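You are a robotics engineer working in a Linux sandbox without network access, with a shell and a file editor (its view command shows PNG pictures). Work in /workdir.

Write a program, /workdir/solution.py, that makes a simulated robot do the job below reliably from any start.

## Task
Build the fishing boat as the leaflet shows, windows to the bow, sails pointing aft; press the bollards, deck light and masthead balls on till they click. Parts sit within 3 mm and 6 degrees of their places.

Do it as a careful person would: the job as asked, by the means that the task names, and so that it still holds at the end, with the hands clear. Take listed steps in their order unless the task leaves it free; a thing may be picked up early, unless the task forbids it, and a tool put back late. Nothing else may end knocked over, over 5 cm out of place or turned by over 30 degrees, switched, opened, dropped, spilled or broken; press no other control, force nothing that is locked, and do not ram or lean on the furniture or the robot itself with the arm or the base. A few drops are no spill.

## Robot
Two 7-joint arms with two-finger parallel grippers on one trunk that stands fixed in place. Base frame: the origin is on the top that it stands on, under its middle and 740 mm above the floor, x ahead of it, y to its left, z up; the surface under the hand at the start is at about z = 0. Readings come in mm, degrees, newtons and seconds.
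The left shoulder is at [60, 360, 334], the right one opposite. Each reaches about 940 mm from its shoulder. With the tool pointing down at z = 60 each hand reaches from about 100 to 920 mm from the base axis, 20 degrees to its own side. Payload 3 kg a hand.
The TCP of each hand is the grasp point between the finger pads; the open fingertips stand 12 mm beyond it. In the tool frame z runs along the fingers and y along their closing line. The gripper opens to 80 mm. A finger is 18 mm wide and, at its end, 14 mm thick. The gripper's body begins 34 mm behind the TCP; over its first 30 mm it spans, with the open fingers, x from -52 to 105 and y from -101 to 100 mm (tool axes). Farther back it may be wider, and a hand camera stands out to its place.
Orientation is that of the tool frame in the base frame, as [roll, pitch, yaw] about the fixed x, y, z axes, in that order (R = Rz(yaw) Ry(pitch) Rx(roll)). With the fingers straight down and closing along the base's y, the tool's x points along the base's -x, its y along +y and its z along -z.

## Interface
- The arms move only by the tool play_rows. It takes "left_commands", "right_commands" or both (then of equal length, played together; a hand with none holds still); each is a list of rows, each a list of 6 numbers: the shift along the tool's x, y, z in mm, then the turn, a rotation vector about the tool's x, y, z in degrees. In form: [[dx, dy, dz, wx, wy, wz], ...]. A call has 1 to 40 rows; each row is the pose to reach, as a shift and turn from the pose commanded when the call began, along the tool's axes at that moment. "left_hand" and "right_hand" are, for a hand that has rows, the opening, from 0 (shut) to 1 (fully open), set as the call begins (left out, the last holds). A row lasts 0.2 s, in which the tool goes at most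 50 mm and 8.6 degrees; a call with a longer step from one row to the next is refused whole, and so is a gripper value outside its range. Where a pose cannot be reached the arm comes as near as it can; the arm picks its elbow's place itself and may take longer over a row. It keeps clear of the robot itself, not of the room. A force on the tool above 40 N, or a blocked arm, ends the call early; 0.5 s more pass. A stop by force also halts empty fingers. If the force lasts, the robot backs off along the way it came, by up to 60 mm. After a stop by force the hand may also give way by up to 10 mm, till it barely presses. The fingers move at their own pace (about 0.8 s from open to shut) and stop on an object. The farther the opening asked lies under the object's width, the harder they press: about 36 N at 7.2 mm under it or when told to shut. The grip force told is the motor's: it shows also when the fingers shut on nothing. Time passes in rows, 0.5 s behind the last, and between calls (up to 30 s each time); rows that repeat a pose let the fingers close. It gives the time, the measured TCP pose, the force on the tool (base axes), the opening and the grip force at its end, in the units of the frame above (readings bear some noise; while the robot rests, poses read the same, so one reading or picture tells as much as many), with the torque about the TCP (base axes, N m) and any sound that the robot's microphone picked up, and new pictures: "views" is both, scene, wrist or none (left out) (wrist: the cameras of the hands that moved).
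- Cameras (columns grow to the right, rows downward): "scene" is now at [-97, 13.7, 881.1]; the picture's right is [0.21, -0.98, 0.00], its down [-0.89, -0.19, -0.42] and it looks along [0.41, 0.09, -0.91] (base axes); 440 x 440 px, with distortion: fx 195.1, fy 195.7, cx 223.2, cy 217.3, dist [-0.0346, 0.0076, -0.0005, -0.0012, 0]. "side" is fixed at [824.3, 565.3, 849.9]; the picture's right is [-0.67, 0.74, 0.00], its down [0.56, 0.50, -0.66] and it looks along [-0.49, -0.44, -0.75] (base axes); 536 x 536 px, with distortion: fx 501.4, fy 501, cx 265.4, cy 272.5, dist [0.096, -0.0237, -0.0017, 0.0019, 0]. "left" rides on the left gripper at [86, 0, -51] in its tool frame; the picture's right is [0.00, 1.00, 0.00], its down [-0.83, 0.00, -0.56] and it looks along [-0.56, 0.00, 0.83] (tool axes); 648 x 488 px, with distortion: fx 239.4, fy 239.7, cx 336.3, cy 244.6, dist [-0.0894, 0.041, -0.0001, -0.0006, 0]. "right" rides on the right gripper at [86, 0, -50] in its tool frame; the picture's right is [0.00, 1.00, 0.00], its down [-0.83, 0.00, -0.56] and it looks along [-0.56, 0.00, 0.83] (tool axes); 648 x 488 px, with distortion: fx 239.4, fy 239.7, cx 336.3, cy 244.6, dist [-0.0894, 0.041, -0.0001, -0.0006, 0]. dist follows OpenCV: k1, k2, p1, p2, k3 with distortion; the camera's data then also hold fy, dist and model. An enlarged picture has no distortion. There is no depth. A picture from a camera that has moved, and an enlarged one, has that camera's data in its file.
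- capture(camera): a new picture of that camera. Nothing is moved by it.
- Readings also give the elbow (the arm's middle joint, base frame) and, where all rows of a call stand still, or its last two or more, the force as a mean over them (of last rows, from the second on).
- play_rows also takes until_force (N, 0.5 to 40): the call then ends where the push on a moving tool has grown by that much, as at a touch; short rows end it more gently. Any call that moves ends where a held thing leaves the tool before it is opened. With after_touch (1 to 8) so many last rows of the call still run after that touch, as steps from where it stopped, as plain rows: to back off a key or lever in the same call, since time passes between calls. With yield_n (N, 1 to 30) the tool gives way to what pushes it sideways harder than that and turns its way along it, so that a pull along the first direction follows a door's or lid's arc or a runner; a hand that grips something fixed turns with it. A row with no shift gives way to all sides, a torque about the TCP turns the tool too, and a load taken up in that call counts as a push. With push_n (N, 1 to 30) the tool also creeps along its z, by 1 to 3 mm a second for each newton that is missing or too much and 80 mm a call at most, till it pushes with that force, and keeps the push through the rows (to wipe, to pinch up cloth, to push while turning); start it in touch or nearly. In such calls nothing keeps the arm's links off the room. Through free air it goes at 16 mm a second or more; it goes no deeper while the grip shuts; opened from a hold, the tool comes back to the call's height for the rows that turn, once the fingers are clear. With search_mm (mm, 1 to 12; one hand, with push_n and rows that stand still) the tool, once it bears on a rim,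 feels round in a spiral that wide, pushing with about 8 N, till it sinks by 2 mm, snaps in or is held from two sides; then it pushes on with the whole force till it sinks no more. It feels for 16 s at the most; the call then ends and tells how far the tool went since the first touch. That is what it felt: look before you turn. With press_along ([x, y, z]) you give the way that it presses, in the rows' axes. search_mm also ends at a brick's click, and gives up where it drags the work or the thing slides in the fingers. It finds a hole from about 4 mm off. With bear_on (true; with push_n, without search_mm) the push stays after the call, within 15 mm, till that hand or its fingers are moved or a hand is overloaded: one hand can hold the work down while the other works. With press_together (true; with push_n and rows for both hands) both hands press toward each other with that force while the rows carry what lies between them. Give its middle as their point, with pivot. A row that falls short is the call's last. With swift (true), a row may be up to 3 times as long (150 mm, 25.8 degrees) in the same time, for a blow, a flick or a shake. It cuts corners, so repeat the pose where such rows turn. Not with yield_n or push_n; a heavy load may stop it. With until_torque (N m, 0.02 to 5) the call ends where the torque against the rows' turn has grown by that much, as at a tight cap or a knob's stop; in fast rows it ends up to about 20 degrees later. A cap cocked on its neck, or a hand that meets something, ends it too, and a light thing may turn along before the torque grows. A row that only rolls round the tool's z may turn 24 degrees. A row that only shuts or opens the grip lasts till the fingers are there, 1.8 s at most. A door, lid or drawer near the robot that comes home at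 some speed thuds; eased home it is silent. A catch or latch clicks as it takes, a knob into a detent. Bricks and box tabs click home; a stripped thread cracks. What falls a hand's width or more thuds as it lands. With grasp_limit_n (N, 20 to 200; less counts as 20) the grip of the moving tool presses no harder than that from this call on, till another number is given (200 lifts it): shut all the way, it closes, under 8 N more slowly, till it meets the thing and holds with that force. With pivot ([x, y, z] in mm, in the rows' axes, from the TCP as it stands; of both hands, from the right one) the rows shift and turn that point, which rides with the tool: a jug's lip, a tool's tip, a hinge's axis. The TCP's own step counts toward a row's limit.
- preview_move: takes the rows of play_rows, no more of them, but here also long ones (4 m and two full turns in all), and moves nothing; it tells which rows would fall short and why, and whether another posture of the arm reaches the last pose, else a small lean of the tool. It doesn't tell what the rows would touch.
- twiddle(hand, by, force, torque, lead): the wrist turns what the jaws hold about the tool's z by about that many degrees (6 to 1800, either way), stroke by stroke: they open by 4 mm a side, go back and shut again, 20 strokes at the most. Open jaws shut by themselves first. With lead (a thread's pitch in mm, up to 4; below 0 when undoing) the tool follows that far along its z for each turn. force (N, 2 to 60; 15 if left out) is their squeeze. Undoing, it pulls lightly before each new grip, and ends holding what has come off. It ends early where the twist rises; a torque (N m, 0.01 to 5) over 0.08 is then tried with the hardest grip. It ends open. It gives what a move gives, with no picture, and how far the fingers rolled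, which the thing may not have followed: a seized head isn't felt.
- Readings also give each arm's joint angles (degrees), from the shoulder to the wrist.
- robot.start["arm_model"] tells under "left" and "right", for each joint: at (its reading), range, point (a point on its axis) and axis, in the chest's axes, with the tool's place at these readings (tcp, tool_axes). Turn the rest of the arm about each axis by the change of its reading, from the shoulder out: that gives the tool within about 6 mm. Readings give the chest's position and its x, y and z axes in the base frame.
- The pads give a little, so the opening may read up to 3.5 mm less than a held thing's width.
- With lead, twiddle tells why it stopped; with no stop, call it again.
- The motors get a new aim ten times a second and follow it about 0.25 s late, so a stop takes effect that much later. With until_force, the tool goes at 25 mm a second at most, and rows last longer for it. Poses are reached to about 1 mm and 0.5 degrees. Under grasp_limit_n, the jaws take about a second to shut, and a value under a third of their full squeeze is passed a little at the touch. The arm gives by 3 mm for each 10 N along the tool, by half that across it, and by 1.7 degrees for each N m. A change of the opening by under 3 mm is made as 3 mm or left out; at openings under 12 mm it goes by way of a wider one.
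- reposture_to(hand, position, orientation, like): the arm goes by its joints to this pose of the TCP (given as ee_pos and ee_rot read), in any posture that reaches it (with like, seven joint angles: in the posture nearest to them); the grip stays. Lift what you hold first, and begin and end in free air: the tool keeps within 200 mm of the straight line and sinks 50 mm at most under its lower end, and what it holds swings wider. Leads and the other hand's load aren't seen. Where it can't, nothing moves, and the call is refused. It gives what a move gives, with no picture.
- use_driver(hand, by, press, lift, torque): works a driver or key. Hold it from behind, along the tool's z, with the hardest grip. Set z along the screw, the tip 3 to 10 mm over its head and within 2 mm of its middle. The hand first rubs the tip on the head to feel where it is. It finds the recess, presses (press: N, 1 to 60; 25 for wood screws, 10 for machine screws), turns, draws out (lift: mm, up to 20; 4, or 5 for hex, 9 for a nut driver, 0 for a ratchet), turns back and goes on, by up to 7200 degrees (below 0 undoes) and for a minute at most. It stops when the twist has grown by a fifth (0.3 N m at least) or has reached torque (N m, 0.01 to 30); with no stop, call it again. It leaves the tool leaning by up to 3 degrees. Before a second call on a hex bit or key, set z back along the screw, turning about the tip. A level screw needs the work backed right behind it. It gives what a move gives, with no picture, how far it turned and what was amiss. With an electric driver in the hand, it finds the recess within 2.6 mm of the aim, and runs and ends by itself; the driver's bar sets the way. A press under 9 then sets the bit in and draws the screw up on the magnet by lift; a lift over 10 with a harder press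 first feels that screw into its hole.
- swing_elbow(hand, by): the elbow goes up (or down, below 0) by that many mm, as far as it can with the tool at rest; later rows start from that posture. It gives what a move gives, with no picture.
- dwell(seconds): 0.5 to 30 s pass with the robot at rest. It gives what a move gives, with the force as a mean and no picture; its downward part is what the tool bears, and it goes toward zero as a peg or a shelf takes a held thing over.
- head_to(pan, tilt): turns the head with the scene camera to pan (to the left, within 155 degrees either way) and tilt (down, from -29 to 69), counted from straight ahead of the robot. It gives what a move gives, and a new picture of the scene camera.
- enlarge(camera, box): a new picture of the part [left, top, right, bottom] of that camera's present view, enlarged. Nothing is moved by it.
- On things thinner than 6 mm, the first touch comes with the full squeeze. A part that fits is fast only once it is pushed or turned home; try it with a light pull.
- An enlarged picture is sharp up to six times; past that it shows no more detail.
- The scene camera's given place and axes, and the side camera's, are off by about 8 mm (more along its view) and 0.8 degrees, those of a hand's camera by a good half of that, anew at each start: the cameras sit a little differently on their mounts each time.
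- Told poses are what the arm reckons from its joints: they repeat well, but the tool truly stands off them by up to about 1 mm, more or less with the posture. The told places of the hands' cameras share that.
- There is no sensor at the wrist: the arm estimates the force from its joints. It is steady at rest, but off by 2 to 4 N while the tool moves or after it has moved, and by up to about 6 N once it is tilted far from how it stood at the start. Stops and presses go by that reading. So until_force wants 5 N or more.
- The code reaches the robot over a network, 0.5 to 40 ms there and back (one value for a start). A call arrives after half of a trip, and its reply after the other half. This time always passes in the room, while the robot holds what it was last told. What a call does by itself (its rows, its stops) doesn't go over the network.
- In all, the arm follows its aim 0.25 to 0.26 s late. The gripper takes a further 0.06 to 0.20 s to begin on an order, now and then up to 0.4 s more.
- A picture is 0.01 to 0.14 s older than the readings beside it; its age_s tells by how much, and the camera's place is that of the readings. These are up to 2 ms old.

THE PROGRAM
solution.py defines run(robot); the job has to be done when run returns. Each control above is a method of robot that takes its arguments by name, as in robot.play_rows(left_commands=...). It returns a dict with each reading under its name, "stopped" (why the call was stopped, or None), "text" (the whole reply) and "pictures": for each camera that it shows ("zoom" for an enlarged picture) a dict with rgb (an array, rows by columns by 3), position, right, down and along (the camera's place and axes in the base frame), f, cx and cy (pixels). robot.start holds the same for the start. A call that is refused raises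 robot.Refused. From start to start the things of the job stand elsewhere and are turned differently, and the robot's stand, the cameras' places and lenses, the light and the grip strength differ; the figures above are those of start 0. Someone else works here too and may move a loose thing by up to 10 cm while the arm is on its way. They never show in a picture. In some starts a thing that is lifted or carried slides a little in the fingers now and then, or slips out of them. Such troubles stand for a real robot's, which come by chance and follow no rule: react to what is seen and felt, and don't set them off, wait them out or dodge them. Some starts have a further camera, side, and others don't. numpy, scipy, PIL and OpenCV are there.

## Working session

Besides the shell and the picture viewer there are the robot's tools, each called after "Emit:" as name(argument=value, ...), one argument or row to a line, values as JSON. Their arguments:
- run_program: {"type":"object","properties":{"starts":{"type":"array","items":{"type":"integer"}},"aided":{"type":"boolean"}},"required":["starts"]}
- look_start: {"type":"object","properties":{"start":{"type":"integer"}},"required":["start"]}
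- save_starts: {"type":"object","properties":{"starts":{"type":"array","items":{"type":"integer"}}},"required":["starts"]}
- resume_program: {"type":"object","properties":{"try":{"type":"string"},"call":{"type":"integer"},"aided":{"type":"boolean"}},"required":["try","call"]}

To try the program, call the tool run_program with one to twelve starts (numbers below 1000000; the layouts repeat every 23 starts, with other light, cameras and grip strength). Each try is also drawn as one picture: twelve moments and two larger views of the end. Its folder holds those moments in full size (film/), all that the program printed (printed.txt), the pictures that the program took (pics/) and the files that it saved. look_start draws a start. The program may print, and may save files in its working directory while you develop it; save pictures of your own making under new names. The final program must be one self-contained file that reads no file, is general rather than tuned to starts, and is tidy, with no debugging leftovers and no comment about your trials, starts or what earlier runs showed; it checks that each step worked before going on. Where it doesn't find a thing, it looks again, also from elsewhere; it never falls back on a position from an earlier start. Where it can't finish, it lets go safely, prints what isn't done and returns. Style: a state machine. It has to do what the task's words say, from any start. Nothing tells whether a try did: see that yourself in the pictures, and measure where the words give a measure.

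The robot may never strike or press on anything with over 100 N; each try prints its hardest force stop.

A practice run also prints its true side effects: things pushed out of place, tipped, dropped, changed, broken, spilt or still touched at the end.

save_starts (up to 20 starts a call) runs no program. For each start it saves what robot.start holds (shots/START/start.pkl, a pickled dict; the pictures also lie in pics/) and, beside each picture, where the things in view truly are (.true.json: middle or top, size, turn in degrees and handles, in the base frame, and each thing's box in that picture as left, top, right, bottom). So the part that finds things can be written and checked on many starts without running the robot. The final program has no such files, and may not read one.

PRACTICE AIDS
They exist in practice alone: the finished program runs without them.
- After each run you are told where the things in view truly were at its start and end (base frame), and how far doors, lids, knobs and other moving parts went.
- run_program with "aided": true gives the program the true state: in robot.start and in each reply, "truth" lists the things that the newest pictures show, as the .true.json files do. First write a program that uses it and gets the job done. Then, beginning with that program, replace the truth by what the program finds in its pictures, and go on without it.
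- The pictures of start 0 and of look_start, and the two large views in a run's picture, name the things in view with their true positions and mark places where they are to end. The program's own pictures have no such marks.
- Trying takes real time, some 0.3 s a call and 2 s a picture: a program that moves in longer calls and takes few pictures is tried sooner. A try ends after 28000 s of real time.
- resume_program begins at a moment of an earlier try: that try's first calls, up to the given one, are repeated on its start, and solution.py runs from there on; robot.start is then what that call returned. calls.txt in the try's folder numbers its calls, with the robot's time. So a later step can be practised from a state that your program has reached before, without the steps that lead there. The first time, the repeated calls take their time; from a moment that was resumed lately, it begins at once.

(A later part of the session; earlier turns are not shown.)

Emit:
run_program(
  starts=[3,4,6,7,8,9,10,12,14,21],
  aided=true,
)

```text
start 3: the program ran to its end; ended at 588 s after 440 calls; force stops 1, the hardest at 40 N; side effects: none; picture: runs/023_start3/film.png
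truly, at the start (base frame, mm): boat hull middle [288.0, 55.0, 68.0], turned -90.0 degrees; deckhouse middle [217.0, -316.0, 13.0], turned 109.0 degrees; wheelhouse middle [456.0, -49.0, 16.0], turned 26.0 degrees; cabin roof middle [95.0, -175.0, 8.0], turned -119.0 degrees; red side lamp middle [429.0, 352.0, 9.0], turned 16.0 degrees; green side lamp middle [176.0, 403.0, 9.0], turned -78.0 degrees; smokestack middle [450.0, -247.0, 23.0], turned 58.0 degrees; teal fish load middle [429.0, -143.0, 12.0], turned -3.0 degrees; orange fish load middle [408.0, 70.0, 12.0], turned 96.0 degrees; winch drum middle [278.0, -207.0, 11.0], turned -127.0 degrees; mast middle [363.0, 430.0, 82.0], turned -66.0 degrees; orange sail middle [284.0, 434.0, 54.0], turned -66.0 degrees; mast middle [301.0, 567.0, 82.0], turned -66.0 degrees; white sail middle [242.0, 528.0, 48.0], turned -66.0 degrees; mast collar middle [491.0, 255.0, 8.0], turned -74.0 degrees; deck light middle [81.0, 43.0, 8.0], turned -80.0 degrees
truly, at the end (base frame, mm): boat hull middle [287.0, 55.0, 68.0], turned -89.0 degrees; deckhouse middle [287.0, 122.0, 75.0], turned -90.0 degrees; wheelhouse middle [287.0, 98.0, 104.0], turned -90.0 degrees; cabin roof middle [287.0, 98.0, 128.0], turned 90.0 degrees; red side lamp middle [307.0, 98.0, 137.0], turned 32.0 degrees; green side lamp middle [176.0, 403.0, 9.0], turned -78.0 degrees; smokestack middle [286.0, 146.0, 111.0], turned 121.0 degrees; teal fish load middle [287.0, 43.0, 74.0], turned 90.0 degrees; orange fish load middle [288.0, 5.0, 74.0], turned 90.0 degrees; winch drum middle [289.0, -85.0, 73.0], turned -139.0 degrees; mast middle [363.0, 430.0, 82.0], turned -66.0 degrees; orange sail middle [284.0, 434.0, 54.0], turned -66.0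 degrees; mast middle [301.0, 567.0, 82.0], turned -66.0 degrees; white sail middle [242.0, 528.0, 48.0], turned -66.0 degrees; mast collar middle [491.0, 255.0, 8.0], turned -74.0 degrees; deck light middle [287.0, 98.0, 139.0], turned -14.0 degrees
left 8 real 1024 | 5 [218] take: the grip missed the part; [438] plan: no way to bring the green side lamp to its place; [438] plan: no way to bring the green side lamp to its place; [438] plan: no way to bring the green side lamp to its place

start 4: the program ran to its end; ended at 658 s after 486 calls; force stops 0; side effects: none; picture: runs/023_start4/film.png
truly, at the start (base frame, mm): boat hull middle [223.0, 17.0, 68.0], turned -103.0 degrees; deckhouse middle [260.0, -296.0, 13.0], turned -148.0 degrees; wheelhouse middle [18.0, -147.0, 16.0], turned -131.0 degrees; cabin roof middle [421.0, -184.0, 8.0], turned -1.0 degrees; red side lamp middle [169.0, 243.0, 9.0], turned -1.0 degrees; green side lamp middle [288.0, 237.0, 9.0], turned 96.0 degrees; smokestack middle [374.0, -10.0, 23.0], turned 39.0 degrees; teal fish load middle [250.0, -388.0, 12.0], turned 104.0 degrees; orange fish load middle [494.0, -175.0, 12.0], turned 157.0 degrees; winch drum middle [398.0, -259.0, 11.0], turned -18.0 degrees; mast middle [448.0, 264.0, 82.0], turned -94.0 degrees; orange sail middle [380.0, 304.0, 54.0], turned -94.0 degrees; mast middle [458.0, 413.0, 82.0], turned -94.0 degrees; white sail middle [388.0, 408.0, 48.0], turned -94.0 degrees; mast collar middle [236.0, 397.0, 8.0], turned -71.0 degrees; deck light middle [166.0, -383.0, 8.0], turned -143.0 degrees
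truly, at the end (base frame, mm): boat hull middle [223.0, 17.0, 68.0], turned -103.0 degrees; deckhouse middle [239.0, 83.0, 75.0], turned -103.0 degrees; wheelhouse middle [234.0, 60.0, 104.0], turned -103.0 degrees; cabin roof middle [233.0, 60.0, 128.0], turned 77.0 degrees; red side lamp middle [169.0, 243.0, 9.0], turned -1.0 degrees; smokestack middle [244.0, 106.0, 111.0], turned 44.0 degrees; teal fish load middle [220.0, 5.0, 74.0], turned -103.0 degrees; orange fish load middle [212.0, -31.0, 74.0], turned -103.0 degrees; winch drum middle [191.0, -119.0, 73.0], turned -91.0 degrees; mast middle [448.0, 264.0, 82.0], turned -94.0 degrees; orange sail middle [380.0, 304.0, 54.0], turned -94.0 degrees; mast middle [458.0, 413.0, 82.0], turned -94.0 degrees; white sail middle [388.0, 408.0, 48.0], turned -94.0 degrees; mast collar middle [236.0, 397.0, 8.0], turned -71.0 degrees; deck light middle [166.0, -383.0, 8.0], turned -143.0 degrees; bollard middle [287.0, 172.0, 71.0], turned -13.0 degrees
left 10 real 1015 | 13 [452] approach: no free way for the left arm; [463] approach: no free way for the left arm; [483] approach: no free way for the left arm; [483] plan: no way to bring the deck light to its place

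start 6: the program ran to its end; ended at 510 s after 437 calls; force stops 3, the hardest at 51 N; side effects: none; picture: runs/023_start6/film.png
truly, at the start (base frame, mm): boat hull middle [287.0, 90.0, 68.0], turned -90.0 degrees; deckhouse middle [254.0, -197.0, 13.0], turned 1.0 degrees; wheelhouse middle [412.0, -202.0, 16.0], turned 171.0 degrees; cabin roof middle [46.0, -187.0, 8.0], turned -123.0 degrees; red side lamp middle [456.0, 266.0, 9.0], turned 133.0 degrees; green side lamp middle [190.0, 363.0, 9.0], turned 37.0 degrees; smokestack middle [461.0, -358.0, 23.0], turned -77.0 degrees; teal fish load middle [151.0, -91.0, 12.0], turned -122.0 degrees; orange fish load middle [479.0, -227.0, 12.0], turned -25.0 degrees; winch drum middle [161.0, 6.0, 11.0], turned 101.0 degrees; mast middle [442.0, 375.0, 82.0], turned -97.0 degrees; orange sail middle [377.0, 419.0, 54.0], turned -97.0 degrees; mast middle [460.0, 524.0, 82.0], turned -97.0 degrees; white sail middle [390.0, 522.0, 48.0], turned -97.0 degrees; mast collar middle [298.0, 448.0, 8.0], turned 40.0 degrees; deck light middle [259.0, -399.0, 8.0], turned -132.0 degrees
truly, at the end (base frame, mm): boat hull middle [287.0, 90.0, 68.0], turned -90.0 degrees; deckhouse middle [254.0, -197.0, 13.0], turned 1.0 degrees; wheelhouse middle [412.0, -202.0, 16.0], turned 171.0 degrees; cabin roof middle [46.0, -187.0, 8.0], turned -123.0 degrees; red side lamp middle [456.0, 266.0, 9.0], turned 133.0 degrees; green side lamp middle [190.0, 363.0, 9.0], turned 37.0 degrees; smokestack middle [461.0, -358.0, 23.0], turned -77.0 degrees; teal fish load middle [451.0, -21.0, 12.0], turned 60.0 degrees; orange fish load middle [288.0, 39.0, 74.0], turned -90.0 degrees; winch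 drum middle [288.0, -50.0, 73.0], turned 127.0 degrees; mast middle [442.0, 375.0, 82.0], turned -97.0 degrees; orange sail middle [377.0, 419.0, 54.0], turned -97.0 degrees; mast middle [460.0, 524.0, 82.0], turned -97.0 degrees; white sail middle [390.0, 522.0, 48.0], turned -97.0 degrees; mast collar middle [298.0, 448.0, 8.0], turned 40.0 degrees; deck light middle [259.0, -399.0, 8.0], turned -132.0 degrees
left 15 real 989 | 10 [378] aim: something is in the way over the teal fish load's place; [385] aim: something is in the way over the teal fish load's place; [398] aim: something is in the way over the teal fish load's place; [435] plan: no way to bring the teal fish load to its place

start 7: the program ran to its end; ended at 839 s after 750 calls; force stops 0; side effects: none; picture: runs/023_start7/film.png
truly, at the start (base frame, mm): boat hull middle [285.0, 40.0, 68.0], turned -90.0 degrees; deckhouse middle [150.0, -214.0, 13.0], turned 20.0 degrees; wheelhouse middle [97.0, -18.0, 16.0], turned 168.0 degrees; cabin roof middle [283.0, -199.0, 8.0], turned 127.0 degrees; red side lamp middle [172.0, 104.0, 9.0], turned 11.0 degrees; green side lamp middle [156.0, 272.0, 9.0], turned -146.0 degrees; smokestack middle [379.0, -442.0, 23.0], turned -139.0 degrees; teal fish load middle [463.0, -261.0, 12.0], turned -27.0 degrees; orange fish load middle [345.0, -301.0, 12.0], turned 32.0 degrees; winch drum middle [287.0, -291.0, 11.0], turned -14.0 degrees; mast middle [316.0, 334.0, 82.0], turned -104.0 degrees; orange sail middle [257.0, 386.0, 54.0], turned -104.0 degrees; mast middle [352.0, 480.0, 82.0], turned -104.0 degrees; white sail middle [282.0, 487.0, 48.0], turned -104.0 degrees; mast collar middle [534.0, 451.0, 8.0], turned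 110.0 degrees; deck light middle [412.0, -13.0, 8.0], turned 101.0 degrees
truly, at the end (base frame, mm): boat hull middle [285.0, 41.0, 68.0], turned -90.0 degrees; deckhouse middle [285.0, 108.0, 75.0], turned -90.0 degrees; wheelhouse middle [285.0, 84.0, 104.0], turned -90.0 degrees; cabin roof middle [285.0, 85.0, 128.0], turned -90.0 degrees; red side lamp middle [172.0, 104.0, 9.0], turned 11.0 degrees; green side lamp middle [156.0, 272.0, 9.0], turned -146.0 degrees; smokestack middle [285.0, 132.0, 111.0], turned -124.0 degrees; teal fish load middle [285.0, 31.0, 78.0], turned 90.0 degrees; orange fish load middle [285.0, -9.0, 74.0], turned -89.0 degrees; winch drum middle [285.0, -99.0, 73.0], turned -72.0 degrees; mast middle [316.0, 334.0, 82.0], turned -104.0 degrees; orange sail middle [257.0, 386.0, 54.0], turned -104.0 degrees; mast middle [352.0, 480.0, 82.0], turned -104.0 degrees; white sail middle [282.0, 487.0, 48.0], turned -104.0 degrees; mast collar middle [534.0, 451.0, 8.0], turned 110.0 degrees; deck light middle [285.0, 85.0, 142.0], turned -15.0 degrees
left 10 real 1370 | 4 [510] search: a part is nowhere to be seen; [594] search: a part is nowhere to be seen; [665] search: a part is nowhere to be seen; [748] search: a part is nowhere to be seen

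start 8: the program ran to its end; ended at 622 s after 394 calls; force stops 0; side effects: none; picture: runs/023_start8/film.png
truly, at the start (base frame, mm): boat hull middle [274.0, 70.0, 68.0], turned -87.0 degrees; deckhouse middle [309.0, -411.0, 13.0], turned 129.0 degrees; wheelhouse middle [72.0, -192.0, 16.0], turned 157.0 degrees; cabin roof middle [477.0, -67.0, 8.0], turned -123.0 degrees; red side lamp middle [498.0, 372.0, 9.0], turned 109.0 degrees; green side lamp middle [284.0, 375.0, 9.0], turned -95.0 degrees; smokestack middle [449.0, -243.0, 23.0], turned -73.0 degrees; teal fish load middle [165.0, 25.0, 12.0], turned 133.0 degrees; orange fish load middle [476.0, 117.0, 12.0], turned 156.0 degrees; winch drum middle [311.0, -288.0, 11.0], turned -143.0 degrees; mast middle [415.0, 360.0, 82.0], turned -90.0 degrees; orange sail middle [345.0, 396.0, 54.0], turned -90.0 degrees; mast middle [415.0, 510.0, 82.0], turned -90.0 degrees; white sail middle [345.0, 500.0, 48.0], turned -90.0 degrees; deck light middle [468.0, -328.0, 8.0], turned 87.0 degrees; bollard middle [377.0, 86.0, 9.0], turned -150.0 degrees
truly, at the end (base frame, mm): boat hull middle [274.0, 70.0, 68.0], turned -87.0 degrees; deckhouse middle [271.0, 138.0, 75.0], turned -87.0 degrees; wheelhouse middle [72.0, -192.0, 16.0], turned 157.0 degrees; cabin roof middle [477.0, -67.0, 8.0], turned -123.0 degrees; red side lamp middle [498.0, 372.0, 9.0], turned 109.0 degrees; green side lamp middle [284.0, 375.0, 9.0], turned -95.0 degrees; smokestack middle [270.0, 161.0, 111.0], turned 5.0 degrees; teal fish load middle [275.0, 59.0, 74.0], turned 93.0 degrees; orange fish load middle [276.0, 21.0, 74.0], turned -87.0 degrees; winch drum middle [281.0, -69.0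, 73.0], turned -140.0 degrees; mast middle [415.0, 360.0, 82.0], turned -90.0 degrees; orange sail middle [345.0, 396.0, 54.0], turned -90.0 degrees; mast middle [415.0, 510.0, 82.0], turned -90.0 degrees; white sail middle [345.0, 500.0, 48.0], turned -90.0 degrees; deck light middle [468.0, -328.0, 8.0], turned 87.0 degrees; bollard middle [292.0, 237.0, 71.0], turned -118.0 degrees
left 12 real 1033 | 12 [370] take: the fingers didn't get round the part; [371] approach: no free way for the right arm; [380] take: the fingers didn't get round the part; [394] approach: no free way for the right arm

start 9: the program ran to its end; ended at 197 s after 112 calls; force stops 0; side effects: none; picture: runs/023_start9/film.png
truly, at the start (base frame, mm): boat hull middle [272.0, 96.0, 68.0], turned -88.0 degrees; deckhouse middle [323.0, -319.0, 13.0], turned 134.0 degrees; wheelhouse middle [41.0, -188.0, 16.0], turned -138.0 degrees; cabin roof middle [280.0, -149.0, 8.0], turned 18.0 degrees; red side lamp middle [514.0, 158.0, 9.0], turned -64.0 degrees; green side lamp middle [265.0, 398.0, 9.0], turned -100.0 degrees; smokestack middle [375.0, -156.0, 23.0], turned 108.0 degrees; teal fish load middle [465.0, -163.0, 12.0], turned 118.0 degrees; orange fish load middle [563.0, -292.0, 12.0], turned 23.0 degrees; winch drum middle [144.0, -209.0, 11.0], turned 142.0 degrees; mast middle [415.0, 346.0, 82.0], turned -88.0 degrees; orange sail middle [343.0, 379.0, 54.0], turned -88.0 degrees; mast middle [408.0, 496.0, 82.0], turned -88.0 degrees; white sail middle [339.0, 483.0, 48.0], turned -88.0 degrees; mast collar middle [171.0, 358.0, 8.0], turned -156.0 degrees; deck light middle [465.0, 156.0, 8.0], turned 172.0 degrees
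truly, at the end (base frame, mm): boat hull middle [272.0, 96.0, 68.0], turned -88.0 degrees; deckhouse middle [323.0, -319.0, 13.0], turned 134.0 degrees; wheelhouse middle [41.0, -188.0, 16.0], turned -138.0 degrees; cabin roof middle [280.0, -149.0, 8.0], turned 18.0 degrees; red side lamp middle [514.0, 158.0, 9.0], turned -64.0 degrees; green side lamp middle [265.0, 398.0, 9.0], turned -100.0 degrees; smokestack middle [375.0, -156.0, 23.0], turned 108.0 degrees; teal fish load middle [465.0, -163.0, 12.0], turned 118.0 degrees; orange fish load middle [563.0, -292.0, 12.0], turned 23.0 degrees; winch drum middle [144.0, -209.0, 11.0], turned 142.0 degrees; mast middle [415.0, 346.0, 82.0], turned -88.0 degrees; orange sail middle [343.0, 379.0, 54.0], turned -88.0 degrees; mast middle [408.0, 496.0, 82.0], turned -88.0 degrees; white sail middle [339.0, 483.0, 48.0], turned -88.0 degrees; mast collar middle [171.0, 358.0, 8.0], turned -156.0 degrees; deck light middle [465.0, 156.0, 8.0], turned 172.0 degrees
left 19 real 378 | 12 [110] approach: no free way for the right arm; [110] approach: no free way for the right arm; [110] approach: no free way for the right arm; [110] approach: no free way for the right arm

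start 10: the program ran to its end; ended at 706 s after 593 calls; force stops 0; side effects: none; picture: runs/023_start10/film.png
truly, at the start (base frame, mm): boat hull middle [285.0, -111.0, 68.0], turned -90.0 degrees; deckhouse middle [342.0, -579.0, 13.0], turned 71.0 degrees; wheelhouse middle [425.0, -244.0, 16.0], turned 72.0 degrees; cabin roof middle [90.0, -233.0, 8.0], turned 14.0 degrees; red side lamp middle [163.0, -12.0, 9.0], turned 150.0 degrees; green side lamp middle [338.0, 114.0, 9.0], turned -166.0 degrees; smokestack middle [375.0, -425.0, 23.0], turned -120.0 degrees; teal fish load middle [407.0, -23.0, 12.0], turned 40.0 degrees; orange fish load middle [313.0, -340.0, 12.0], turned 82.0 degrees; winch drum middle [426.0, -314.0, 11.0], turned 84.0 degrees; mast middle [389.0, 191.0, 82.0], turned -77.0 degrees; orange sail middle [313.0, 210.0, 54.0], turned -77.0 degrees; mast middle [356.0, 337.0, 82.0], turned -77.0 degrees; white sail middle [290.0, 312.0, 48.0], turned -77.0 degrees; mast collar middle [575.0, 186.0, 8.0], turned 80.0 degrees; deck light middle [247.0, -491.0, 8.0], turned -114.0 degrees
truly, at the end (base frame, mm): boat hull middle [285.0, -111.0, 68.0], turned -90.0 degrees; deckhouse middle [284.0, -43.0, 75.0], turned 90.0 degrees; wheelhouse middle [285.0, -67.0, 104.0], turned -90.0 degrees; cabin roof middle [285.0, -67.0, 128.0], turned -89.0 degrees; red side lamp middle [305.0, -67.0, 137.0], turned -60.0 degrees; green side lamp middle [265.0, -67.0, 137.0], turned 120.0 degrees; smokestack middle [285.0, -20.0, 111.0], turned -90.0 degrees; teal fish load middle [285.0, -121.0, 74.0], turned 90.0 degrees; orange fish load middle [285.0, -161.0, 74.0], turned 90.0 degrees; winch drum middle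 [285.0, -250.0, 73.0], turned 24.0 degrees; mast middle [285.0, -210.0, 132.0], turned -121.0 degrees; orange sail middle [285.0, -174.0, 143.0], turned -90.0 degrees; mast middle [285.0, 27.0, 132.0], turned -135.0 degrees; white sail middle [286.0, 51.0, 134.0], turned -91.0 degrees; mast collar middle [285.0, -211.0, 94.0], turned 66.0 degrees; deck light middle [285.0, -67.0, 140.0], turned -5.0 degrees
left 0 real 1242 | 0

start 12: the program ran to its end; ended at 779 s after 629 calls; force stops 0; side effects: none; picture: runs/023_start12/film.png
truly, at the start (base frame, mm): boat hull middle [295.0, 3.0, 68.0], turned -88.0 degrees; deckhouse middle [48.0, -111.0, 13.0], turned 36.0 degrees; wheelhouse middle [335.0, -375.0, 16.0], turned 155.0 degrees; cabin roof middle [175.0, -126.0, 8.0], turned 85.0 degrees; red side lamp middle [95.0, 75.0, 9.0], turned -39.0 degrees; green side lamp middle [167.0, 157.0, 9.0], turned -86.0 degrees; smokestack middle [463.0, -114.0, 23.0], turned -26.0 degrees; teal fish load middle [173.0, -277.0, 12.0], turned -47.0 degrees; orange fish load middle [361.0, -279.0, 12.0], turned -16.0 degrees; winch drum middle [412.0, -342.0, 11.0], turned 153.0 degrees; mast middle [461.0, 268.0, 82.0], turned -114.0 degrees; orange sail middle [411.0, 330.0, 54.0], turned -114.0 degrees; mast middle [522.0, 405.0, 82.0], turned -114.0 degrees; white sail middle [453.0, 425.0, 48.0], turned -114.0 degrees; mast collar middle [277.0, 297.0, 8.0], turned -173.0 degrees; deck light middle [216.0, -397.0, 8.0], turned -89.0 degrees
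truly, at the end (base frame, mm): boat hull middle [295.0, 3.0, 68.0], turned -88.0 degrees; deckhouse middle [292.0, 71.0, 75.0], turned 92.0 degrees; wheelhouse middle [294.0, 48.0, 104.0], turned -89.0 degrees; cabin roof middle [294.0, 47.0, 128.0], turned 92.0 degrees; red side lamp middle [315.0, 48.0, 137.0], turned -51.0 degrees; green side lamp middle [274.0, 47.0, 137.0], turned 141.0 degrees; smokestack middle [292.0, 94.0, 111.0], turned -11.0 degrees; teal fish load middle [296.0, -8.0, 74.0], turned 92.0 degrees; orange fish load middle [297.0, -47.0, 74.0], turned -88.0 degrees; winch drum middle [300.0, -136.0, 73.0], turned 110.0 degrees; mast middle [299.0, -96.0, 132.0], turned -164.0 degrees; orange sail middle [298.0, -60.0, 143.0], turned -87.0 degrees; mast middle [290.0, 141.0, 132.0], turned -150.0 degrees; white sail middle [290.0, 165.0, 134.0], turned -89.0 degrees; mast collar middle [299.0, -97.0, 94.0], turned -170.0 degrees; deck light middle [294.0, 47.0, 139.0], turned -12.0 degrees
left 0 real 1447 | 1 [223] carry: no free way for the left arm

start 14: the program ran to its end; ended at 860 s after 684 calls; force stops 0; side effects: none; picture: runs/023_start14/film.png
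truly, at the start (base frame, mm): boat hull middle [278.0, 78.0, 68.0], turned 91.0 degrees; deckhouse middle [142.0, -100.0, 13.0], turned 151.0 degrees; wheelhouse middle [143.0, -235.0, 16.0], turned 135.0 degrees; cabin roof middle [108.0, 106.0, 8.0], turned 20.0 degrees; red side lamp middle [385.0, 103.0, 9.0], turned -5.0 degrees; green side lamp middle [472.0, 308.0, 9.0], turned -137.0 degrees; smokestack middle [385.0, -42.0, 23.0], turned 3.0 degrees; teal fish load middle [299.0, -388.0, 12.0], turned 144.0 degrees; orange fish load middle [354.0, -160.0, 12.0], turned -59.0 degrees; winch drum middle [470.0, -132.0, 11.0], turned -129.0 degrees; mast middle [363.0, 346.0, 82.0], turned -68.0 degrees; orange sail middle [285.0, 353.0, 54.0], turned -68.0 degrees; mast middle [307.0, 485.0, 82.0], turned -68.0 degrees; white sail middle [246.0, 449.0, 48.0], turned -68.0 degrees; mast collar middle [117.0, 225.0, 8.0], turned -17.0 degrees; deck light middle [401.0, 28.0, 8.0], turned 89.0 degrees
truly, at the end (base frame, mm): boat hull middle [278.0, 78.0, 68.0], turned 91.0 degrees; deckhouse middle [280.0, 10.0, 75.0], turned -89.0 degrees; wheelhouse middle [280.0, 34.0, 104.0], turned 91.0 degrees; cabin roof middle [280.0, 34.0, 128.0], turned -89.0 degrees; red side lamp middle [259.0, 33.0, 137.0], turned 10.0 degrees; green side lamp middle [300.0, 34.0, 137.0], turned -151.0 degrees; smokestack middle [280.0, -14.0, 111.0], turned 2.0 degrees; teal fish load middle [279.0, 89.0, 74.0], turned -89.0 degrees; orange fish load middle [278.0, 128.0, 74.0], turned 91.0 degrees; winch drum middle [276.0, 217.0, 73.0], turned -84.0 degrees; mast middle [277.0, 177.0, 132.0], turned -60.0 degrees; orange sail middle [278.0, 141.0, 143.0], turned 91.0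 degrees; mast middle [281.0, -60.0, 132.0], turned -159.0 degrees; white sail middle [282.0, -84.0, 134.0], turned 92.0 degrees; mast collar middle [277.0, 179.0, 94.0], turned 45.0 degrees; deck light middle [279.0, 34.0, 139.0], turned 15.0 degrees
left 0 real 1528 | 0

start 21: the program ran to its end; ended at 935 s after 722 calls; force stops 0; side effects: none; picture: runs/023_start21/film.png
truly, at the start (base frame, mm): boat hull middle [285.0, -10.0, 68.0], turned -90.0 degrees; deckhouse middle [324.0, -380.0, 13.0], turned 140.0 degrees; wheelhouse middle [155.0, -133.0, 16.0], turned -6.0 degrees; cabin roof middle [188.0, -298.0, 8.0], turned -132.0 degrees; red side lamp middle [182.0, 188.0, 9.0], turned 84.0 degrees; green side lamp middle [254.0, 422.0, 9.0], turned 134.0 degrees; smokestack middle [377.0, -106.0, 23.0], turned -129.0 degrees; teal fish load middle [459.0, 52.0, 12.0], turned -166.0 degrees; orange fish load middle [605.0, -228.0, 12.0], turned -40.0 degrees; winch drum middle [310.0, -244.0, 11.0], turned -105.0 degrees; mast middle [390.0, 233.0, 82.0], turned -117.0 degrees; orange sail middle [345.0, 298.0, 54.0], turned -117.0 degrees; mast middle [460.0, 366.0, 82.0], turned -117.0 degrees; white sail middle [393.0, 390.0, 48.0], turned -117.0 degrees; mast collar middle [206.0, 262.0, 8.0], turned 87.0 degrees; deck light middle [195.0, -186.0, 8.0], turned 57.0 degrees
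truly, at the end (base frame, mm): boat hull middle [285.0, -10.0, 68.0], turned -90.0 degrees; deckhouse middle [285.0, 57.0, 75.0], turned -91.0 degrees; wheelhouse middle [285.0, 34.0, 104.0], turned -90.0 degrees; cabin roof middle [286.0, 34.0, 128.0], turned -90.0 degrees; red side lamp middle [306.0, 34.0, 137.0], turned 70.0 degrees; green side lamp middle [265.0, 34.0, 137.0], turned 69.0 degrees; smokestack middle [285.0, 81.0, 111.0], turned -129.0 degrees; teal fish load middle [285.0, -22.0, 74.0], turned -89.0 degrees; orange fish load middle [285.0, -61.0, 74.0], turned -90.0 degrees; winch drum middle [285.0, -150.0, 73.0], turned -135.0 degrees; mast middle [285.0, -112.0, 132.0], turned -151.0 degrees; orange sail middle [345.0, 298.0, 54.0], turned -118.0 degrees; mast middle [286.0, 126.0, 132.0], turned 178.0 degrees; white sail middle [393.0, 390.0, 48.0], turned -117.0 degrees; mast collar middle [285.0, -112.0, 94.0], turned 23.0 degrees; deck light middle [285.0, 34.0, 139.0], turned 8.0 degrees
left 5 real 1490 | 4 [511] carry: a part slipped out of the right hand; [624] search: a part is nowhere to be seen; [671] search: a part is nowhere to be seen; [720] search: a part is nowhere to be seen
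```

```bash
cd /workdir && grep -n "REFUSED\|BLOCKED\|find:\|ASIDE\|creep\|would meet\|STOPPED" runs/023_start9/log.txt | awk -F'[][]' '$2>=59' | cut -c1-215 | sed 's/^[0-9]*://; s/  */ /g' | head -60
```

```text
[59] creep: True q [ 32. 60. 52. 83. -30. 51. -54.] for [ 30. 64. 56. 83. -36. 53. -52.] 0.0s
 [60] REFUSED reposture_to it found no way there; nothing moved
 [61] r rows12 [-56.9 27.6 63.3 -1.7 -6.3 -12.4] until_force=15 -> [199.1, 370.4, 94.1] F [-1.6, -0.3, 0.4] w 79.9 0.0 right hand out of reach, approached as far as the arm can: row 12 (row 12: the arm wou
[61] creep: False q [ 36. 67. 54. 82. -32. 46. -63.] for [ 32. 75. 62. 81. -44. 49. -59.] 0.0s
[61] find: right 1 legs p1.0 to [ 32. 75. 62. 81. -44. 49. -59.] tcp [193. 374. 91.] 0.0s
 [62] REFUSED reposture_to it found no way there; nothing moved
 [63] r rows10 [-5.7 0.7 6.2 -0.1 -1. -1. ] until_force=15 -> [199.3, 370.4, 94.2] F [-1.5, -0.3, 0.4] w 79.9 0.0 right hand out of reach, approached as far as the arm can: row 3 (row 3: the arm would meet 
[63] creep: False q [ 36. 67. 54. 82. -32. 46. -63.] for [ 32. 75. 62. 81. -44. 49. -59.] 0.0s
[63] find: right 1 legs p1.0 to [ 32. 75. 62. 81. -44. 49. -59.] tcp [193. 374. 91.] 0.0s
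 [64] REFUSED reposture_to it found no way there; nothing moved
 [65] r rows10 [-5.7 0.7 6.2 -0.1 -1. -1. ] until_force=15 -> [199.3, 370.4, 94.2] F [-1.5, -0.3, 0.3] w 79.9 0.1 right hand out of reach, approached as far as the arm can: row 2 (row 2: the arm would meet 
[65] creep: False q [ 36. 67. 54. 82. -32. 46. -63.] for [ 32. 75. 62. 81. -44. 49. -59.] 0.0s
[65] find: right 1 legs p1.0 to [ 32. 75. 62. 81. -44. 49. -59.] tcp [193. 374. 91.] 0.0s
 [66] REFUSED reposture_to it found no way there; nothing moved
 [67] r rows10 [-5.7 0.7 6.2 -0.1 -1. -1. ] until_force=15 -> [199.3, 370.4, 94.2] F [-1.5, -0.3, 0.3] w 79.9 0.0 right hand out of reach, approached as far as the arm can: row 2 (row 2: the arm would meet 
[67] creep: False q [ 36. 67. 54. 82. -32. 46. -63.] for [ 32. 75. 62. 81. -44. 49. -59.] 0.0s
[67] BLOCKED no free way for the right arm
[67] transfer: ASIDE mast collar right cost 28.7 (pick 20.2 place 4.2) w19/80 grip [-9.3 0. 16.4][0, -26, 0, 0, 0, 0] tilt 27 slant 27/27 q [ 42. 62. 45. 83. -17. 42. -71.] -> [ 50. 41. 2. 92. 
[67] find: left 2 legs p0.7 to [ 25. -5. 0. 105. 0. 80. -45.] tcp [545. 134. 464.] 0.7s
[69] find: right 1 legs p1.0 to [ 42. 62. 45. 83. -17. 42. -71.] tcp [193. 374. 91.] 0.0s
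 [70] REFUSED reposture_to it found no way there; nothing moved
 [71] r rows6 [-3.4 1.9 5.2 -0.4 -0.5 -0.6] until_force=15 -> [198.8, 370.5, 94.1] F [0.5, -1.2, -1.6] w 79.9 0.0 right hand out of reach, approached as far as the arm can: row 3 (row 3: the arm would meet t
[71] creep: False q [ 36. 67. 54. 82. -32. 46. -63.] for [ 39. 64. 49. 82. -25. 44. -67.] 0.0s
[71] find: right 1 legs p1.0 to [ 42. 62. 45. 83. -17. 42. -71.] tcp [193. 374. 91.] 0.0s
 [72] REFUSED reposture_to it found no way there; nothing moved
 [73] r rows6 [-3.2 1.5 4.9 -0.3 -0.5 -0.6] until_force=15 -> [198.8, 370.5, 94.1] F [0.4, -1.1, -1.5] w 79.9 0.1 right hand out of reach, approached as far as the arm can: row 3 (row 3: the arm would meet t
[73] creep: False q [ 36. 67. 54. 82. -32. 46. -63.] for [ 39. 64. 49. 82. -25. 44. -67.] 0.0s
[73] find: right 1 legs p1.0 to [ 42. 62. 45. 83. -17. 42. -71.] tcp [193. 374. 91.] 0.0s
 [74] REFUSED reposture_to it found no way there; nothing moved
 [75] r rows6 [-3.2 1.5 4.9 -0.3 -0.5 -0.6] until_force=15 -> [198.8, 370.5, 94.1] F [0.3, -1.3, -1.5] w 79.9 0.1 right hand out of reach, approached as far as the arm can: row 3 (row 3: the arm would meet t
[75] creep: False q [ 36. 67. 54. 82. -32. 46. -63.] for [ 39. 64. 49. 82. -25. 44. -67.] 0.0s
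[75] find: right 1 legs p1.0 to [ 42. 62. 45. 83. -17. 42. -71.] tcp [193. 374. 91.] 0.0s
 [76] REFUSED reposture_to it found no way there; nothing moved
 [77] r rows6 [-3.2 1.5 4.9 -0.3 -0.5 -0.6] until_force=15 -> [198.8, 370.5, 94.1] F [0.4, -1.3, -1.3] w 79.9 0.0 right hand out of reach, approached as far as the arm can: row 3 (row 3: the arm would meet t
[77] creep: False q [ 36. 67. 54. 82. -32. 46. -63.] for [ 39. 64. 49. 82. -25. 44. -67.] 0.0s
[77] BLOCKED no free way for the right arm
[77] transfer: ASIDE mast collar right cost 29.4 (pick 24.2 place 4.9) w19/80 grip [-9.3 0. 16.4][0, -26, 0, 0, 0, 0] tilt 27 slant 27/27 q [-148. -75. -118. 81. -44. 49. -59.] -> [ 50. 41. 2. 
[77] find: right 6 legs p0.5 to [ 0. -45. 0. 105. 0. 120. -45.] tcp [ 274. -360. 672.] 1.8s
[84] find: left 1 legs p1.0 to [ 0. -45. 0. 105. 0. 120. -45.] tcp [274. 360. 672.] 0.0s
[85] find: right 3 legs p0.0 to [-148. -75. -118. 81. -44. 49. -59.] tcp [193. 374. 91.] 4.6s
 [91] REFUSED reposture_to it found no way there; nothing moved
 [92] r rows11 [ 16.2 165.8 166.8 -19.3 -0.9 2. ] until_force=15 -> [200.8, 379.4, 103.7] F [-0.3, 0.3, 0.1] w 79.9 0.0 right hand out of reach, approached as far as the arm can: row 11 (row 11: the arm wou
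[92] creep: False q [-148. -75. -116. 80. -45. 50. -58.] for [-148. -75. -118. 81. -44. 49. -59.] 0.0s
[92] find: right 1 legs p1.0 to [-148. -75. -118. 81. -44. 49. -59.] tcp [193. 374. 91.] 0.0s
 [93] REFUSED reposture_to it found no way there; nothing moved
 [94] r rows2 [ 2.3 8.8 12.7 -1.1 0.2 0.2] until_force=15 -> [200.0, 379.4, 102.5] F [0.2, -1.4, 0.4] w 79.9 0.0 right hand out of reach, approached as far as the arm can: row 1 (row 1: the arm would meet t
[94] creep: False q [-148. -75. -116. 80. -45. 50. -58.] for [-148. -75. -118. 81. -44. 49. -59.] 0.0s
[94] find: right 1 legs p1.0 to [-148. -75. -118. 81. -44. 49. -59.] tcp [193. 374. 91.] 0.0s
 [95] REFUSED reposture_to it found no way there; nothing moved
 [96] r rows2 [ 1.9 8.7 11.9 -1.2 0.2 0.2] until_force=15 -> [200.1, 379.4, 102.5] F [0.3, -1.2, 0.6] w 79.9 0.1 right hand out of reach, approached as far as the arm can: row 1 (row 1: the arm would meet t
[96] creep: False q [-148. -75. -116. 80. -45. 50. -58.] for [-148. -75. -118. 81. -44. 49. -59.] 0.0s
[96] find: right 1 legs p1.0 to [-148. -75. -118. 81. -44. 49. -59.] tcp [193. 374. 91.] 0.0s
 [97] REFUSED reposture_to it found no way there; nothing moved
 [98] r rows2 [ 1.9 8.7 11.9 -1.2 0.2 0.2] until_force=15 -> [200.1, 379.4, 102.5] F [0.2, -1.4, 0.4] w 79.9 0.0 right hand out of reach, approached as far as the arm can: row 1 (row 1: the arm would meet t
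[98] creep: False q [-148. -75. -116. 80. -45. 50. -58.] for [-148. -75. -118. 81. -44. 49. -59.] 0.0s
[98] BLOCKED no free way for the right arm
[98] transfer: ASIDE mast collar right cost 31.6 (pick 22.4 place 4.8) w19/80 grip [-9.3 0. 16.4][0, -26, 0, 0, 0, 0] tilt 27 slant 27/27 q [-138. -62. -135. 83. -17. 42. -71.] -> [ 50. 41. 2. 
[98] find: left 2 legs p0.7 to [ 25. -5. 0. 105. 0. 80. -45.] tcp [545. 134. 464.] 0.5s
[101] find: right 2 legs p1.0 to [-138. -62. -135. 83. -17. 42. -71.] tcp [193. 374. 91.] 0.1s
 [103] REFUSED reposture_to it found no way there; nothing moved
```

```bash
cd /workdir && sed -n 110,172p src/e_arm.py; grep -n "\[61\]" runs/023_start9/log.txt | grep rows | cut -c100-400
```

```text
    def links(self, q):
        """Axes (n, 7, 3, 3) and origins (n, 7, 3) of the links behind the seven joints; the last is the tool."""
        q = np.atleast_2d(q)
        axes = [turns(2, self.side * q[:, 0])]
        for k in range(1, 7):
            axes.append(axes[-1] @ (turns(1, q[:, k]) if k % 2 else turns(2, self.side * q[:, k])))
        shoulder = np.tile(self.shoulder, (len(q), 1))
        elbow = shoulder + axes[2] @ UPPER_ARM
        wrist = elbow + axes[3] @ FOREARM
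        origins = [shoulder, shoulder, shoulder, elbow, wrist, wrist, wrist + axes[5] @ WRIST_TO_TOOL]
        return np.stack(axes, 1), np.stack(origins, 1)

    def tool(self, q):
        axes, origins = self.links(q)
        return frame(origins[0, 6], rotation=axes[0, 6])

    def slack(self, q):
        """How far the posture is from a joint's end, or from where the wrist locks."""
        locked = np.hypot((np.abs(q[..., 4]) - 90) / 2, q[..., 5]) - 6
        return np.minimum(np.minimum(q - self.low, self.high - q).min(-1), locked)

    def postures(self, poses, step=4.0):
        """All postures for the tool poses, the last joint taken in steps: (index of the pose, posture)."""
        last = np.arange(self.low[6] + step, self.high[6], step)
        index = np.repeat(np.arange(len(poses)), len(last))
        q7 = np.tile(last, len(poses))
        axes6 = poses[index, :3, :3] @ turns(2, -self.side * q7)
        reach = poses[index, :3, 3] - axes6 @ WRIST_TO_TOOL - self.shoulder
        upper, fore = np.linalg.norm(UPPER_ARM), np.linalg.norm(FOREARM)
        crook = math.degrees(math.atan2(UPPER_ARM[0], UPPER_ARM[2]) - math.atan2(FOREARM[0], FOREARM[2]))
        with np.errstate(invalid="ignore"):
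            q4 = crook + np.degrees(np.arccos((np.sum(reach ** 2, 1) - upper ** 2 - fore ** 2) / (2 * upper * fore)))
            in4 = turns(1, -q4) @ UPPER_ARM + FOREARM
            in6 = np.einsum("nij,ni->nj", axes6, reach)
            roll = np.degrees(np.arcsin(-in6[:, 1] / in4[:, 0]))
        found = []
        for q5 in (roll, wrap(180 - roll)):
            q6 = np.degrees(np.arctan2(in4[:, 0] * np.cos(np.radians(q5)), in4[:, 2]) - np.arctan2(in6[:, 0], in6[:, 2]))
            axes3 = axes6 @ turns(1, -q6) @ turns(2, -q5) @ turns(1, -q4)
            for way in (1, -1):
                q1 = np.degrees(np.arctan2(way * axes3[:, 1, 2], way * axes3[:, 0, 2]))
                q2 = way * np.degrees(np.arccos(np.clip(axes3[:, 2, 2], -1, 1)))
                q3 = np.degrees(np.arctan2(way * axes3[:, 2, 1], -way * axes3[:, 2, 0]))
                found.append(np.c_[self.side * q1, q2, self.side * q3, q4, self.side * q5, wrap(q6 - 70) + 70, q7])
        found = np.concatenate(found)
        possible = self.slack(found) > 0
        return np.tile(index, 4)[possible], found[possible]

    def follow(self, q, poses):
        """The postures that the least joint motion leads to, from q to nearby poses; NaN where there is none."""
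        q = np.array(q, float, ndmin=2)
        for _ in range(5):
            axes, origins = self.links(q)
            tool = origins[:, 6]
            spins = np.stack([axes[:, k, :, 1] if k % 2 else self.side * axes[:, k, :, 2] for k in range(7)], 1)
            jacobian = np.concatenate([np.cross(spins, tool[:, None] - origins), 200 * spins], 2).transpose(0, 2, 1)
            miss = np.c_[poses[..., :3, 3] - tool,
                         100 * np.cross(axes[:, 6], poses[..., :3, :3], axisa=-2, axisb=-2).sum(1)]
            damped = jacobian @ jacobian.transpose(0, 2, 1) + 25 * np.eye(6)
            q = q + np.degrees(np.einsum("nij,ni->nj", jacobian, np.linalg.solve(damped, miss[..., None])[..., 0]))
        q[~(np.linalg.norm(miss, axis=1) < 1.0)] = np.nan
        return q

 [-1.6, -0.3, 0.4] w 79.9 0.0 right hand out of reach, approached as far as the arm can: row 12 (row 12: the arm would meet the robot's body; short by 9.0 mm and 2.0 degrees)
```

```bash
cd /workdir && cat > dev/probe.py <<'E'

def run(robot):
    import pickle
    b=Builder(robot); W=b.world; R,L=W.arms; rng=np.random.default_rng(int(abs(sum(robot.start['left_joint angles']))*10))
    out=[]
    def hand_gap(P,op,col):
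        c=hand_centres(P[None],np.array([op]))[0]; return (np.hypot(c[:,0]-col[0],c[:,1]-col[1])-col[2]-HAND['radius']-HAND['berth']).min()
    sets=[(R,(60,360,70),(250,250),(-120,25)),(L,(60,360,70),(280,330),(-110,60)),(L,(60,-360,70),(250,-250),(-25,120)),(R,(0,0,8),(220,-60),(-130,60)),(L,(0,0,8),(220,60),(-60,130))]
    for arm,col,xy,(t0,t1) in sets:
        for h in b.hands.values(): b.park(h)
        h=b.hands[arm]
        for yaw0 in (0,90,180,270):
            P=np.array([tool_pose([*xy,z],yaw0+d,0) for z in (275,310) for d in (0,15,-15)])
            r=b.planner.reach(arm,P,np.arange(6)*1.,0)
            if not r: continue
            try: h.travel(r.posture)
            except Trouble: continue
            for op in (80,26):
                h.release(op); n=0
                for _ in range(400):
                    if n>=11: break
                    th=np.radians(rng.uniform(t0,t1)); u=np.array([np.cos(th),np.sin(th),0]); z=rng.choice([rng.uniform(10,30),rng.uniform(10,120)])
                    T=tool_pose([col[0],col[1],z],yaw0+rng.uniform(-50,50),rng.uniform(-30,55))@nudge([0,0,0,rng.uniform(-14,14),0,0])
                    d=next(d for d in range(300,0,-2) if hand_gap(shifted(T,d*u),op,col)<26)
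                    if d>(215 if col[2]>20 else 170): continue
                    T=shifted(T,d*u); way=six_of(inverse(h.pose)@T)
                    poses=[h.pose@nudge(way*k/8) for k in range(1,9)]+[shifted(T,-1.6*k*u) for k in range(1,33)]
                    q=W.postures[arm]; qs=[]
                    for p in poses[:8]+poses[11::4]: q=arm.follow(q,p[None])[0]; qs.append(q)
                    qs=np.array(qs)
                    if not np.all(arm.slack(qs)>3): continue
                    if W.arm_room(arm,qs[:8],arm.bulk[arm.bulk['link']<TOOL],[])[-1]<-250: continue
                    rows=[six_of(inverse(h.pose)@p).tolist() for p in poses]
                    try: t=robot.preview_move(**{h.name+'_commands':rows})['text']
                    except robot.Refused as e: t='REFUSED '+str(e)
                    out.append(dict(arm=h.name,col=col,op=h.opening,poses=np.array(poses),qs=qs,text=t,other=W.postures[W.other(arm)])); n+=1
            h.release(80)
    pickle.dump(out,open('probe.pkl','wb')); print(len(out))
E
python3 build.py dev/probe.py
```

```text
(no output)
```

Emit:
run_program(
  starts=[9,4,3],
  aided=true,
)

```text
start 9: the program crashed; ended at 12 s after 7 calls; force stops 0; side effects: none; picture: runs/024_start9/film.png
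truly, at the start (base frame, mm): boat hull middle [272.0, 96.0, 68.0], turned -88.0 degrees; deckhouse middle [323.0, -319.0, 13.0], turned 134.0 degrees; wheelhouse middle [41.0, -188.0, 16.0], turned -138.0 degrees; cabin roof middle [280.0, -149.0, 8.0], turned 18.0 degrees; red side lamp middle [514.0, 158.0, 9.0], turned -64.0 degrees; green side lamp middle [265.0, 398.0, 9.0], turned -100.0 degrees; smokestack middle [375.0, -156.0, 23.0], turned 108.0 degrees; teal fish load middle [465.0, -163.0, 12.0], turned 118.0 degrees; orange fish load middle [563.0, -292.0, 12.0], turned 23.0 degrees; winch drum middle [144.0, -209.0, 11.0], turned 142.0 degrees; mast middle [415.0, 346.0, 82.0], turned -88.0 degrees; orange sail middle [343.0, 379.0, 54.0], turned -88.0 degrees; mast middle [408.0, 496.0, 82.0], turned -88.0 degrees; white sail middle [339.0, 483.0, 48.0], turned -88.0 degrees; mast collar middle [171.0, 358.0, 8.0], turned -156.0 degrees; deck light middle [465.0, 156.0, 8.0], turned 172.0 degrees
truly, at the end (base frame, mm): boat hull middle [272.0, 96.0, 68.0], turned -88.0 degrees; deckhouse middle [323.0, -319.0, 13.0], turned 134.0 degrees; wheelhouse middle [41.0, -188.0, 16.0], turned -138.0 degrees; cabin roof middle [280.0, -149.0, 8.0], turned 18.0 degrees; red side lamp middle [514.0, 158.0, 9.0], turned -64.0 degrees; green side lamp middle [265.0, 398.0, 9.0], turned -100.0 degrees; smokestack middle [375.0, -156.0, 23.0], turned 108.0 degrees; teal fish load middle [465.0, -163.0, 12.0], turned 118.0 degrees; orange fish load middle [563.0, -292.0, 12.0], turned 23.0 degrees; winch drum middle [144.0, -209.0, 11.0], turned 142.0 degrees; mast middle [415.0, 346.0, 82.0], turned -88.0 degrees; orange sail middle [343.0, 379.0, 54.0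], turned -88.0 degrees; mast middle [408.0, 496.0, 82.0], turned -88.0 degrees; white sail middle [339.0, 483.0, 48.0], turned -88.0 degrees; mast collar middle [171.0, 358.0, 8.0], turned -156.0 degrees; deck light middle [465.0, 156.0, 8.0], turned 172.0 degrees
Traceback (most recent call last):
  File "solution.py", line 2667, in run
    if W.arm_room(arm,qs[:8],arm.bulk[arm.bulk['link']<TOOL],[])[-1]<-250: continue
       ~~~~~~~~~~^^^^^^^^^^^^^^^^^^^^^^^^^^^^^^^^^^^^^^^^^^^^^^^
  File "solution.py", line 993, in arm_room
    separation(centres[:, hand], radii[hand], centres[:, fore], radii[fore] - 4)], 0)
    ~~~~~~~~~~^^^^^^^^^^^^^^^^^^^^^^^^^^^^^^^^^^^^^^^^^^^^^^^^^^^^^^^^^^^^^^^^^^
  File "solution.py", line 888, in separation
    return (np.sqrt(np.maximum(squares, 0)) - a_radii[:, None] - b_radii).min((1, 2))
           ~~~~~~~~~~~~~~~~~~~~~~~~~~~~~~~~~~~~~~~~~~~~~~~~~~~~~~~~~~~~~~~~~~^^^^^^^^
ValueError: zero-size array to reduction operation minimum which has no identity

start 4: the program crashed; ended at 12 s after 7 calls; force stops 0; side effects: none; picture: runs/024_start4/film.png
truly, at the start (base frame, mm): boat hull middle [223.0, 17.0, 68.0], turned -103.0 degrees; deckhouse middle [260.0, -296.0, 13.0], turned -148.0 degrees; wheelhouse middle [18.0, -147.0, 16.0], turned -131.0 degrees; cabin roof middle [421.0, -184.0, 8.0], turned -1.0 degrees; red side lamp middle [169.0, 243.0, 9.0], turned -1.0 degrees; green side lamp middle [288.0, 237.0, 9.0], turned 96.0 degrees; smokestack middle [374.0, -10.0, 23.0], turned 39.0 degrees; teal fish load middle [250.0, -388.0, 12.0], turned 104.0 degrees; orange fish load middle [494.0, -175.0, 12.0], turned 157.0 degrees; winch drum middle [398.0, -259.0, 11.0], turned -18.0 degrees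; mast middle [448.0, 264.0, 82.0], turned -94.0 degrees; orange sail middle [380.0, 304.0, 54.0], turned -94.0 degrees; mast middle [458.0, 413.0, 82.0], turned -94.0 degrees; white sail middle [388.0, 408.0, 48.0], turned -94.0 degrees; mast collar middle [236.0, 397.0, 8.0], turned -71.0 degrees; deck light middle [166.0, -383.0, 8.0], turned -143.0 degrees
truly, at the end (base frame, mm): boat hull middle [223.0, 17.0, 68.0], turned -103.0 degrees; deckhouse middle [260.0, -296.0, 13.0], turned -148.0 degrees; wheelhouse middle [18.0, -147.0, 16.0], turned -131.0 degrees; cabin roof middle [421.0, -184.0, 8.0], turned -1.0 degrees; red side lamp middle [169.0, 243.0, 9.0], turned -1.0 degrees; green side lamp middle [288.0, 237.0, 9.0], turned 96.0 degrees; smokestack middle [374.0, -10.0, 23.0], turned 39.0 degrees; teal fish load middle [250.0, -388.0, 12.0], turned 104.0 degrees; orange fish load middle [494.0, -175.0, 12.0], turned 157.0 degrees; winch drum middle [398.0, -259.0, 11.0], turned -18.0 degrees; mast middle [448.0, 264.0, 82.0], turned -94.0 degrees; orange sail middle [380.0, 304.0, 54.0], turned -94.0 degrees; mast middle [458.0, 413.0, 82.0], turned -94.0 degrees; white sail middle [388.0, 408.0, 48.0], turned -94.0 degrees; mast collar middle [236.0, 397.0, 8.0], turned -71.0 degrees; deck light middle [166.0, -383.0, 8.0], turned -143.0 degrees
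Traceback (most recent call last):
  File "solution.py", line 2667, in run
    if W.arm_room(arm,qs[:8],arm.bulk[arm.bulk['link']<TOOL],[])[-1]<-250: continue
       ~~~~~~~~~~^^^^^^^^^^^^^^^^^^^^^^^^^^^^^^^^^^^^^^^^^^^^^^^
  File "solution.py", line 993, in arm_room
    separation(centres[:, hand], radii[hand], centres[:, fore], radii[fore] - 4)], 0)
    ~~~~~~~~~~^^^^^^^^^^^^^^^^^^^^^^^^^^^^^^^^^^^^^^^^^^^^^^^^^^^^^^^^^^^^^^^^^^
  File "solution.py", line 888, in separation
    return (np.sqrt(np.maximum(squares, 0)) - a_radii[:, None] - b_radii).min((1, 2))
           ~~~~~~~~~~~~~~~~~~~~~~~~~~~~~~~~~~~~~~~~~~~~~~~~~~~~~~~~~~~~~~~~~~^^^^^^^^
ValueError: zero-size array to reduction operation minimum which has no identity

start 3: the program crashed; ended at 13 s after 7 calls; force stops 0; side effects: none; picture: runs/024_start3/film.png
truly, at the start (base frame, mm): boat hull middle [288.0, 55.0, 68.0], turned -90.0 degrees; deckhouse middle [217.0, -316.0, 13.0], turned 109.0 degrees; wheelhouse middle [456.0, -49.0, 16.0], turned 26.0 degrees; cabin roof middle [95.0, -175.0, 8.0], turned -119.0 degrees; red side lamp middle [429.0, 352.0, 9.0], turned 16.0 degrees; green side lamp middle [176.0, 403.0, 9.0], turned -78.0 degrees; smokestack middle [450.0, -247.0, 23.0], turned 58.0 degrees; teal fish load middle [429.0, -143.0, 12.0], turned -3.0 degrees; orange fish load middle [408.0, 70.0, 12.0], turned 96.0 degrees; winch drum middle [278.0, -207.0, 11.0], turned -127.0 degrees; mast middle [363.0, 430.0, 82.0], turned -66.0 degrees; orange sail middle [284.0, 434.0, 54.0], turned -66.0 degrees; mast middle [301.0, 567.0, 82.0], turned -66.0 degrees; white sail middle [242.0, 528.0, 48.0], turned -66.0 degrees; mast collar middle [491.0, 255.0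, 8.0], turned -74.0 degrees; deck light middle [81.0, 43.0, 8.0], turned -80.0 degrees
truly, at the end (base frame, mm): boat hull middle [288.0, 55.0, 68.0], turned -90.0 degrees; deckhouse middle [217.0, -316.0, 13.0], turned 109.0 degrees; wheelhouse middle [456.0, -49.0, 16.0], turned 26.0 degrees; cabin roof middle [95.0, -175.0, 8.0], turned -119.0 degrees; red side lamp middle [429.0, 352.0, 9.0], turned 16.0 degrees; green side lamp middle [176.0, 403.0, 9.0], turned -78.0 degrees; smokestack middle [450.0, -247.0, 23.0], turned 58.0 degrees; teal fish load middle [429.0, -143.0, 12.0], turned -3.0 degrees; orange fish load middle [408.0, 70.0, 12.0], turned 96.0 degrees; winch drum middle [278.0, -207.0, 11.0], turned -127.0 degrees; mast middle [363.0, 430.0, 82.0], turned -66.0 degrees; orange sail middle [284.0, 434.0, 54.0], turned -66.0 degrees; mast middle [301.0, 567.0, 82.0], turned -66.0 degrees; white sail middle [242.0, 528.0, 48.0], turned -66.0 degrees; mast collar middle [491.0, 255.0, 8.0], turned -74.0 degrees; deck light middle [81.0, 43.0, 8.0], turned -80.0 degrees
Traceback (most recent call last):
  File "solution.py", line 2667, in run
    if W.arm_room(arm,qs[:8],arm.bulk[arm.bulk['link']<TOOL],[])[-1]<-250: continue
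       ~~~~~~~~~~^^^^^^^^^^^^^^^^^^^^^^^^^^^^^^^^^^^^^^^^^^^^^^^
  File "solution.py", line 993, in arm_room
    separation(centres[:, hand], radii[hand], centres[:, fore], radii[fore] - 4)], 0)
    ~~~~~~~~~~^^^^^^^^^^^^^^^^^^^^^^^^^^^^^^^^^^^^^^^^^^^^^^^^^^^^^^^^^^^^^^^^^^
  File "solution.py", line 888, in separation
    return (np.sqrt(np.maximum(squares, 0)) - a_radii[:, None] - b_radii).min((1, 2))
           ~~~~~~~~~~~~~~~~~~~~~~~~~~~~~~~~~~~~~~~~~~~~~~~~~~~~~~~~~~~~~~~~~~^^^^^^^^
ValueError: zero-size array to reduction operation minimum which has no identity
```

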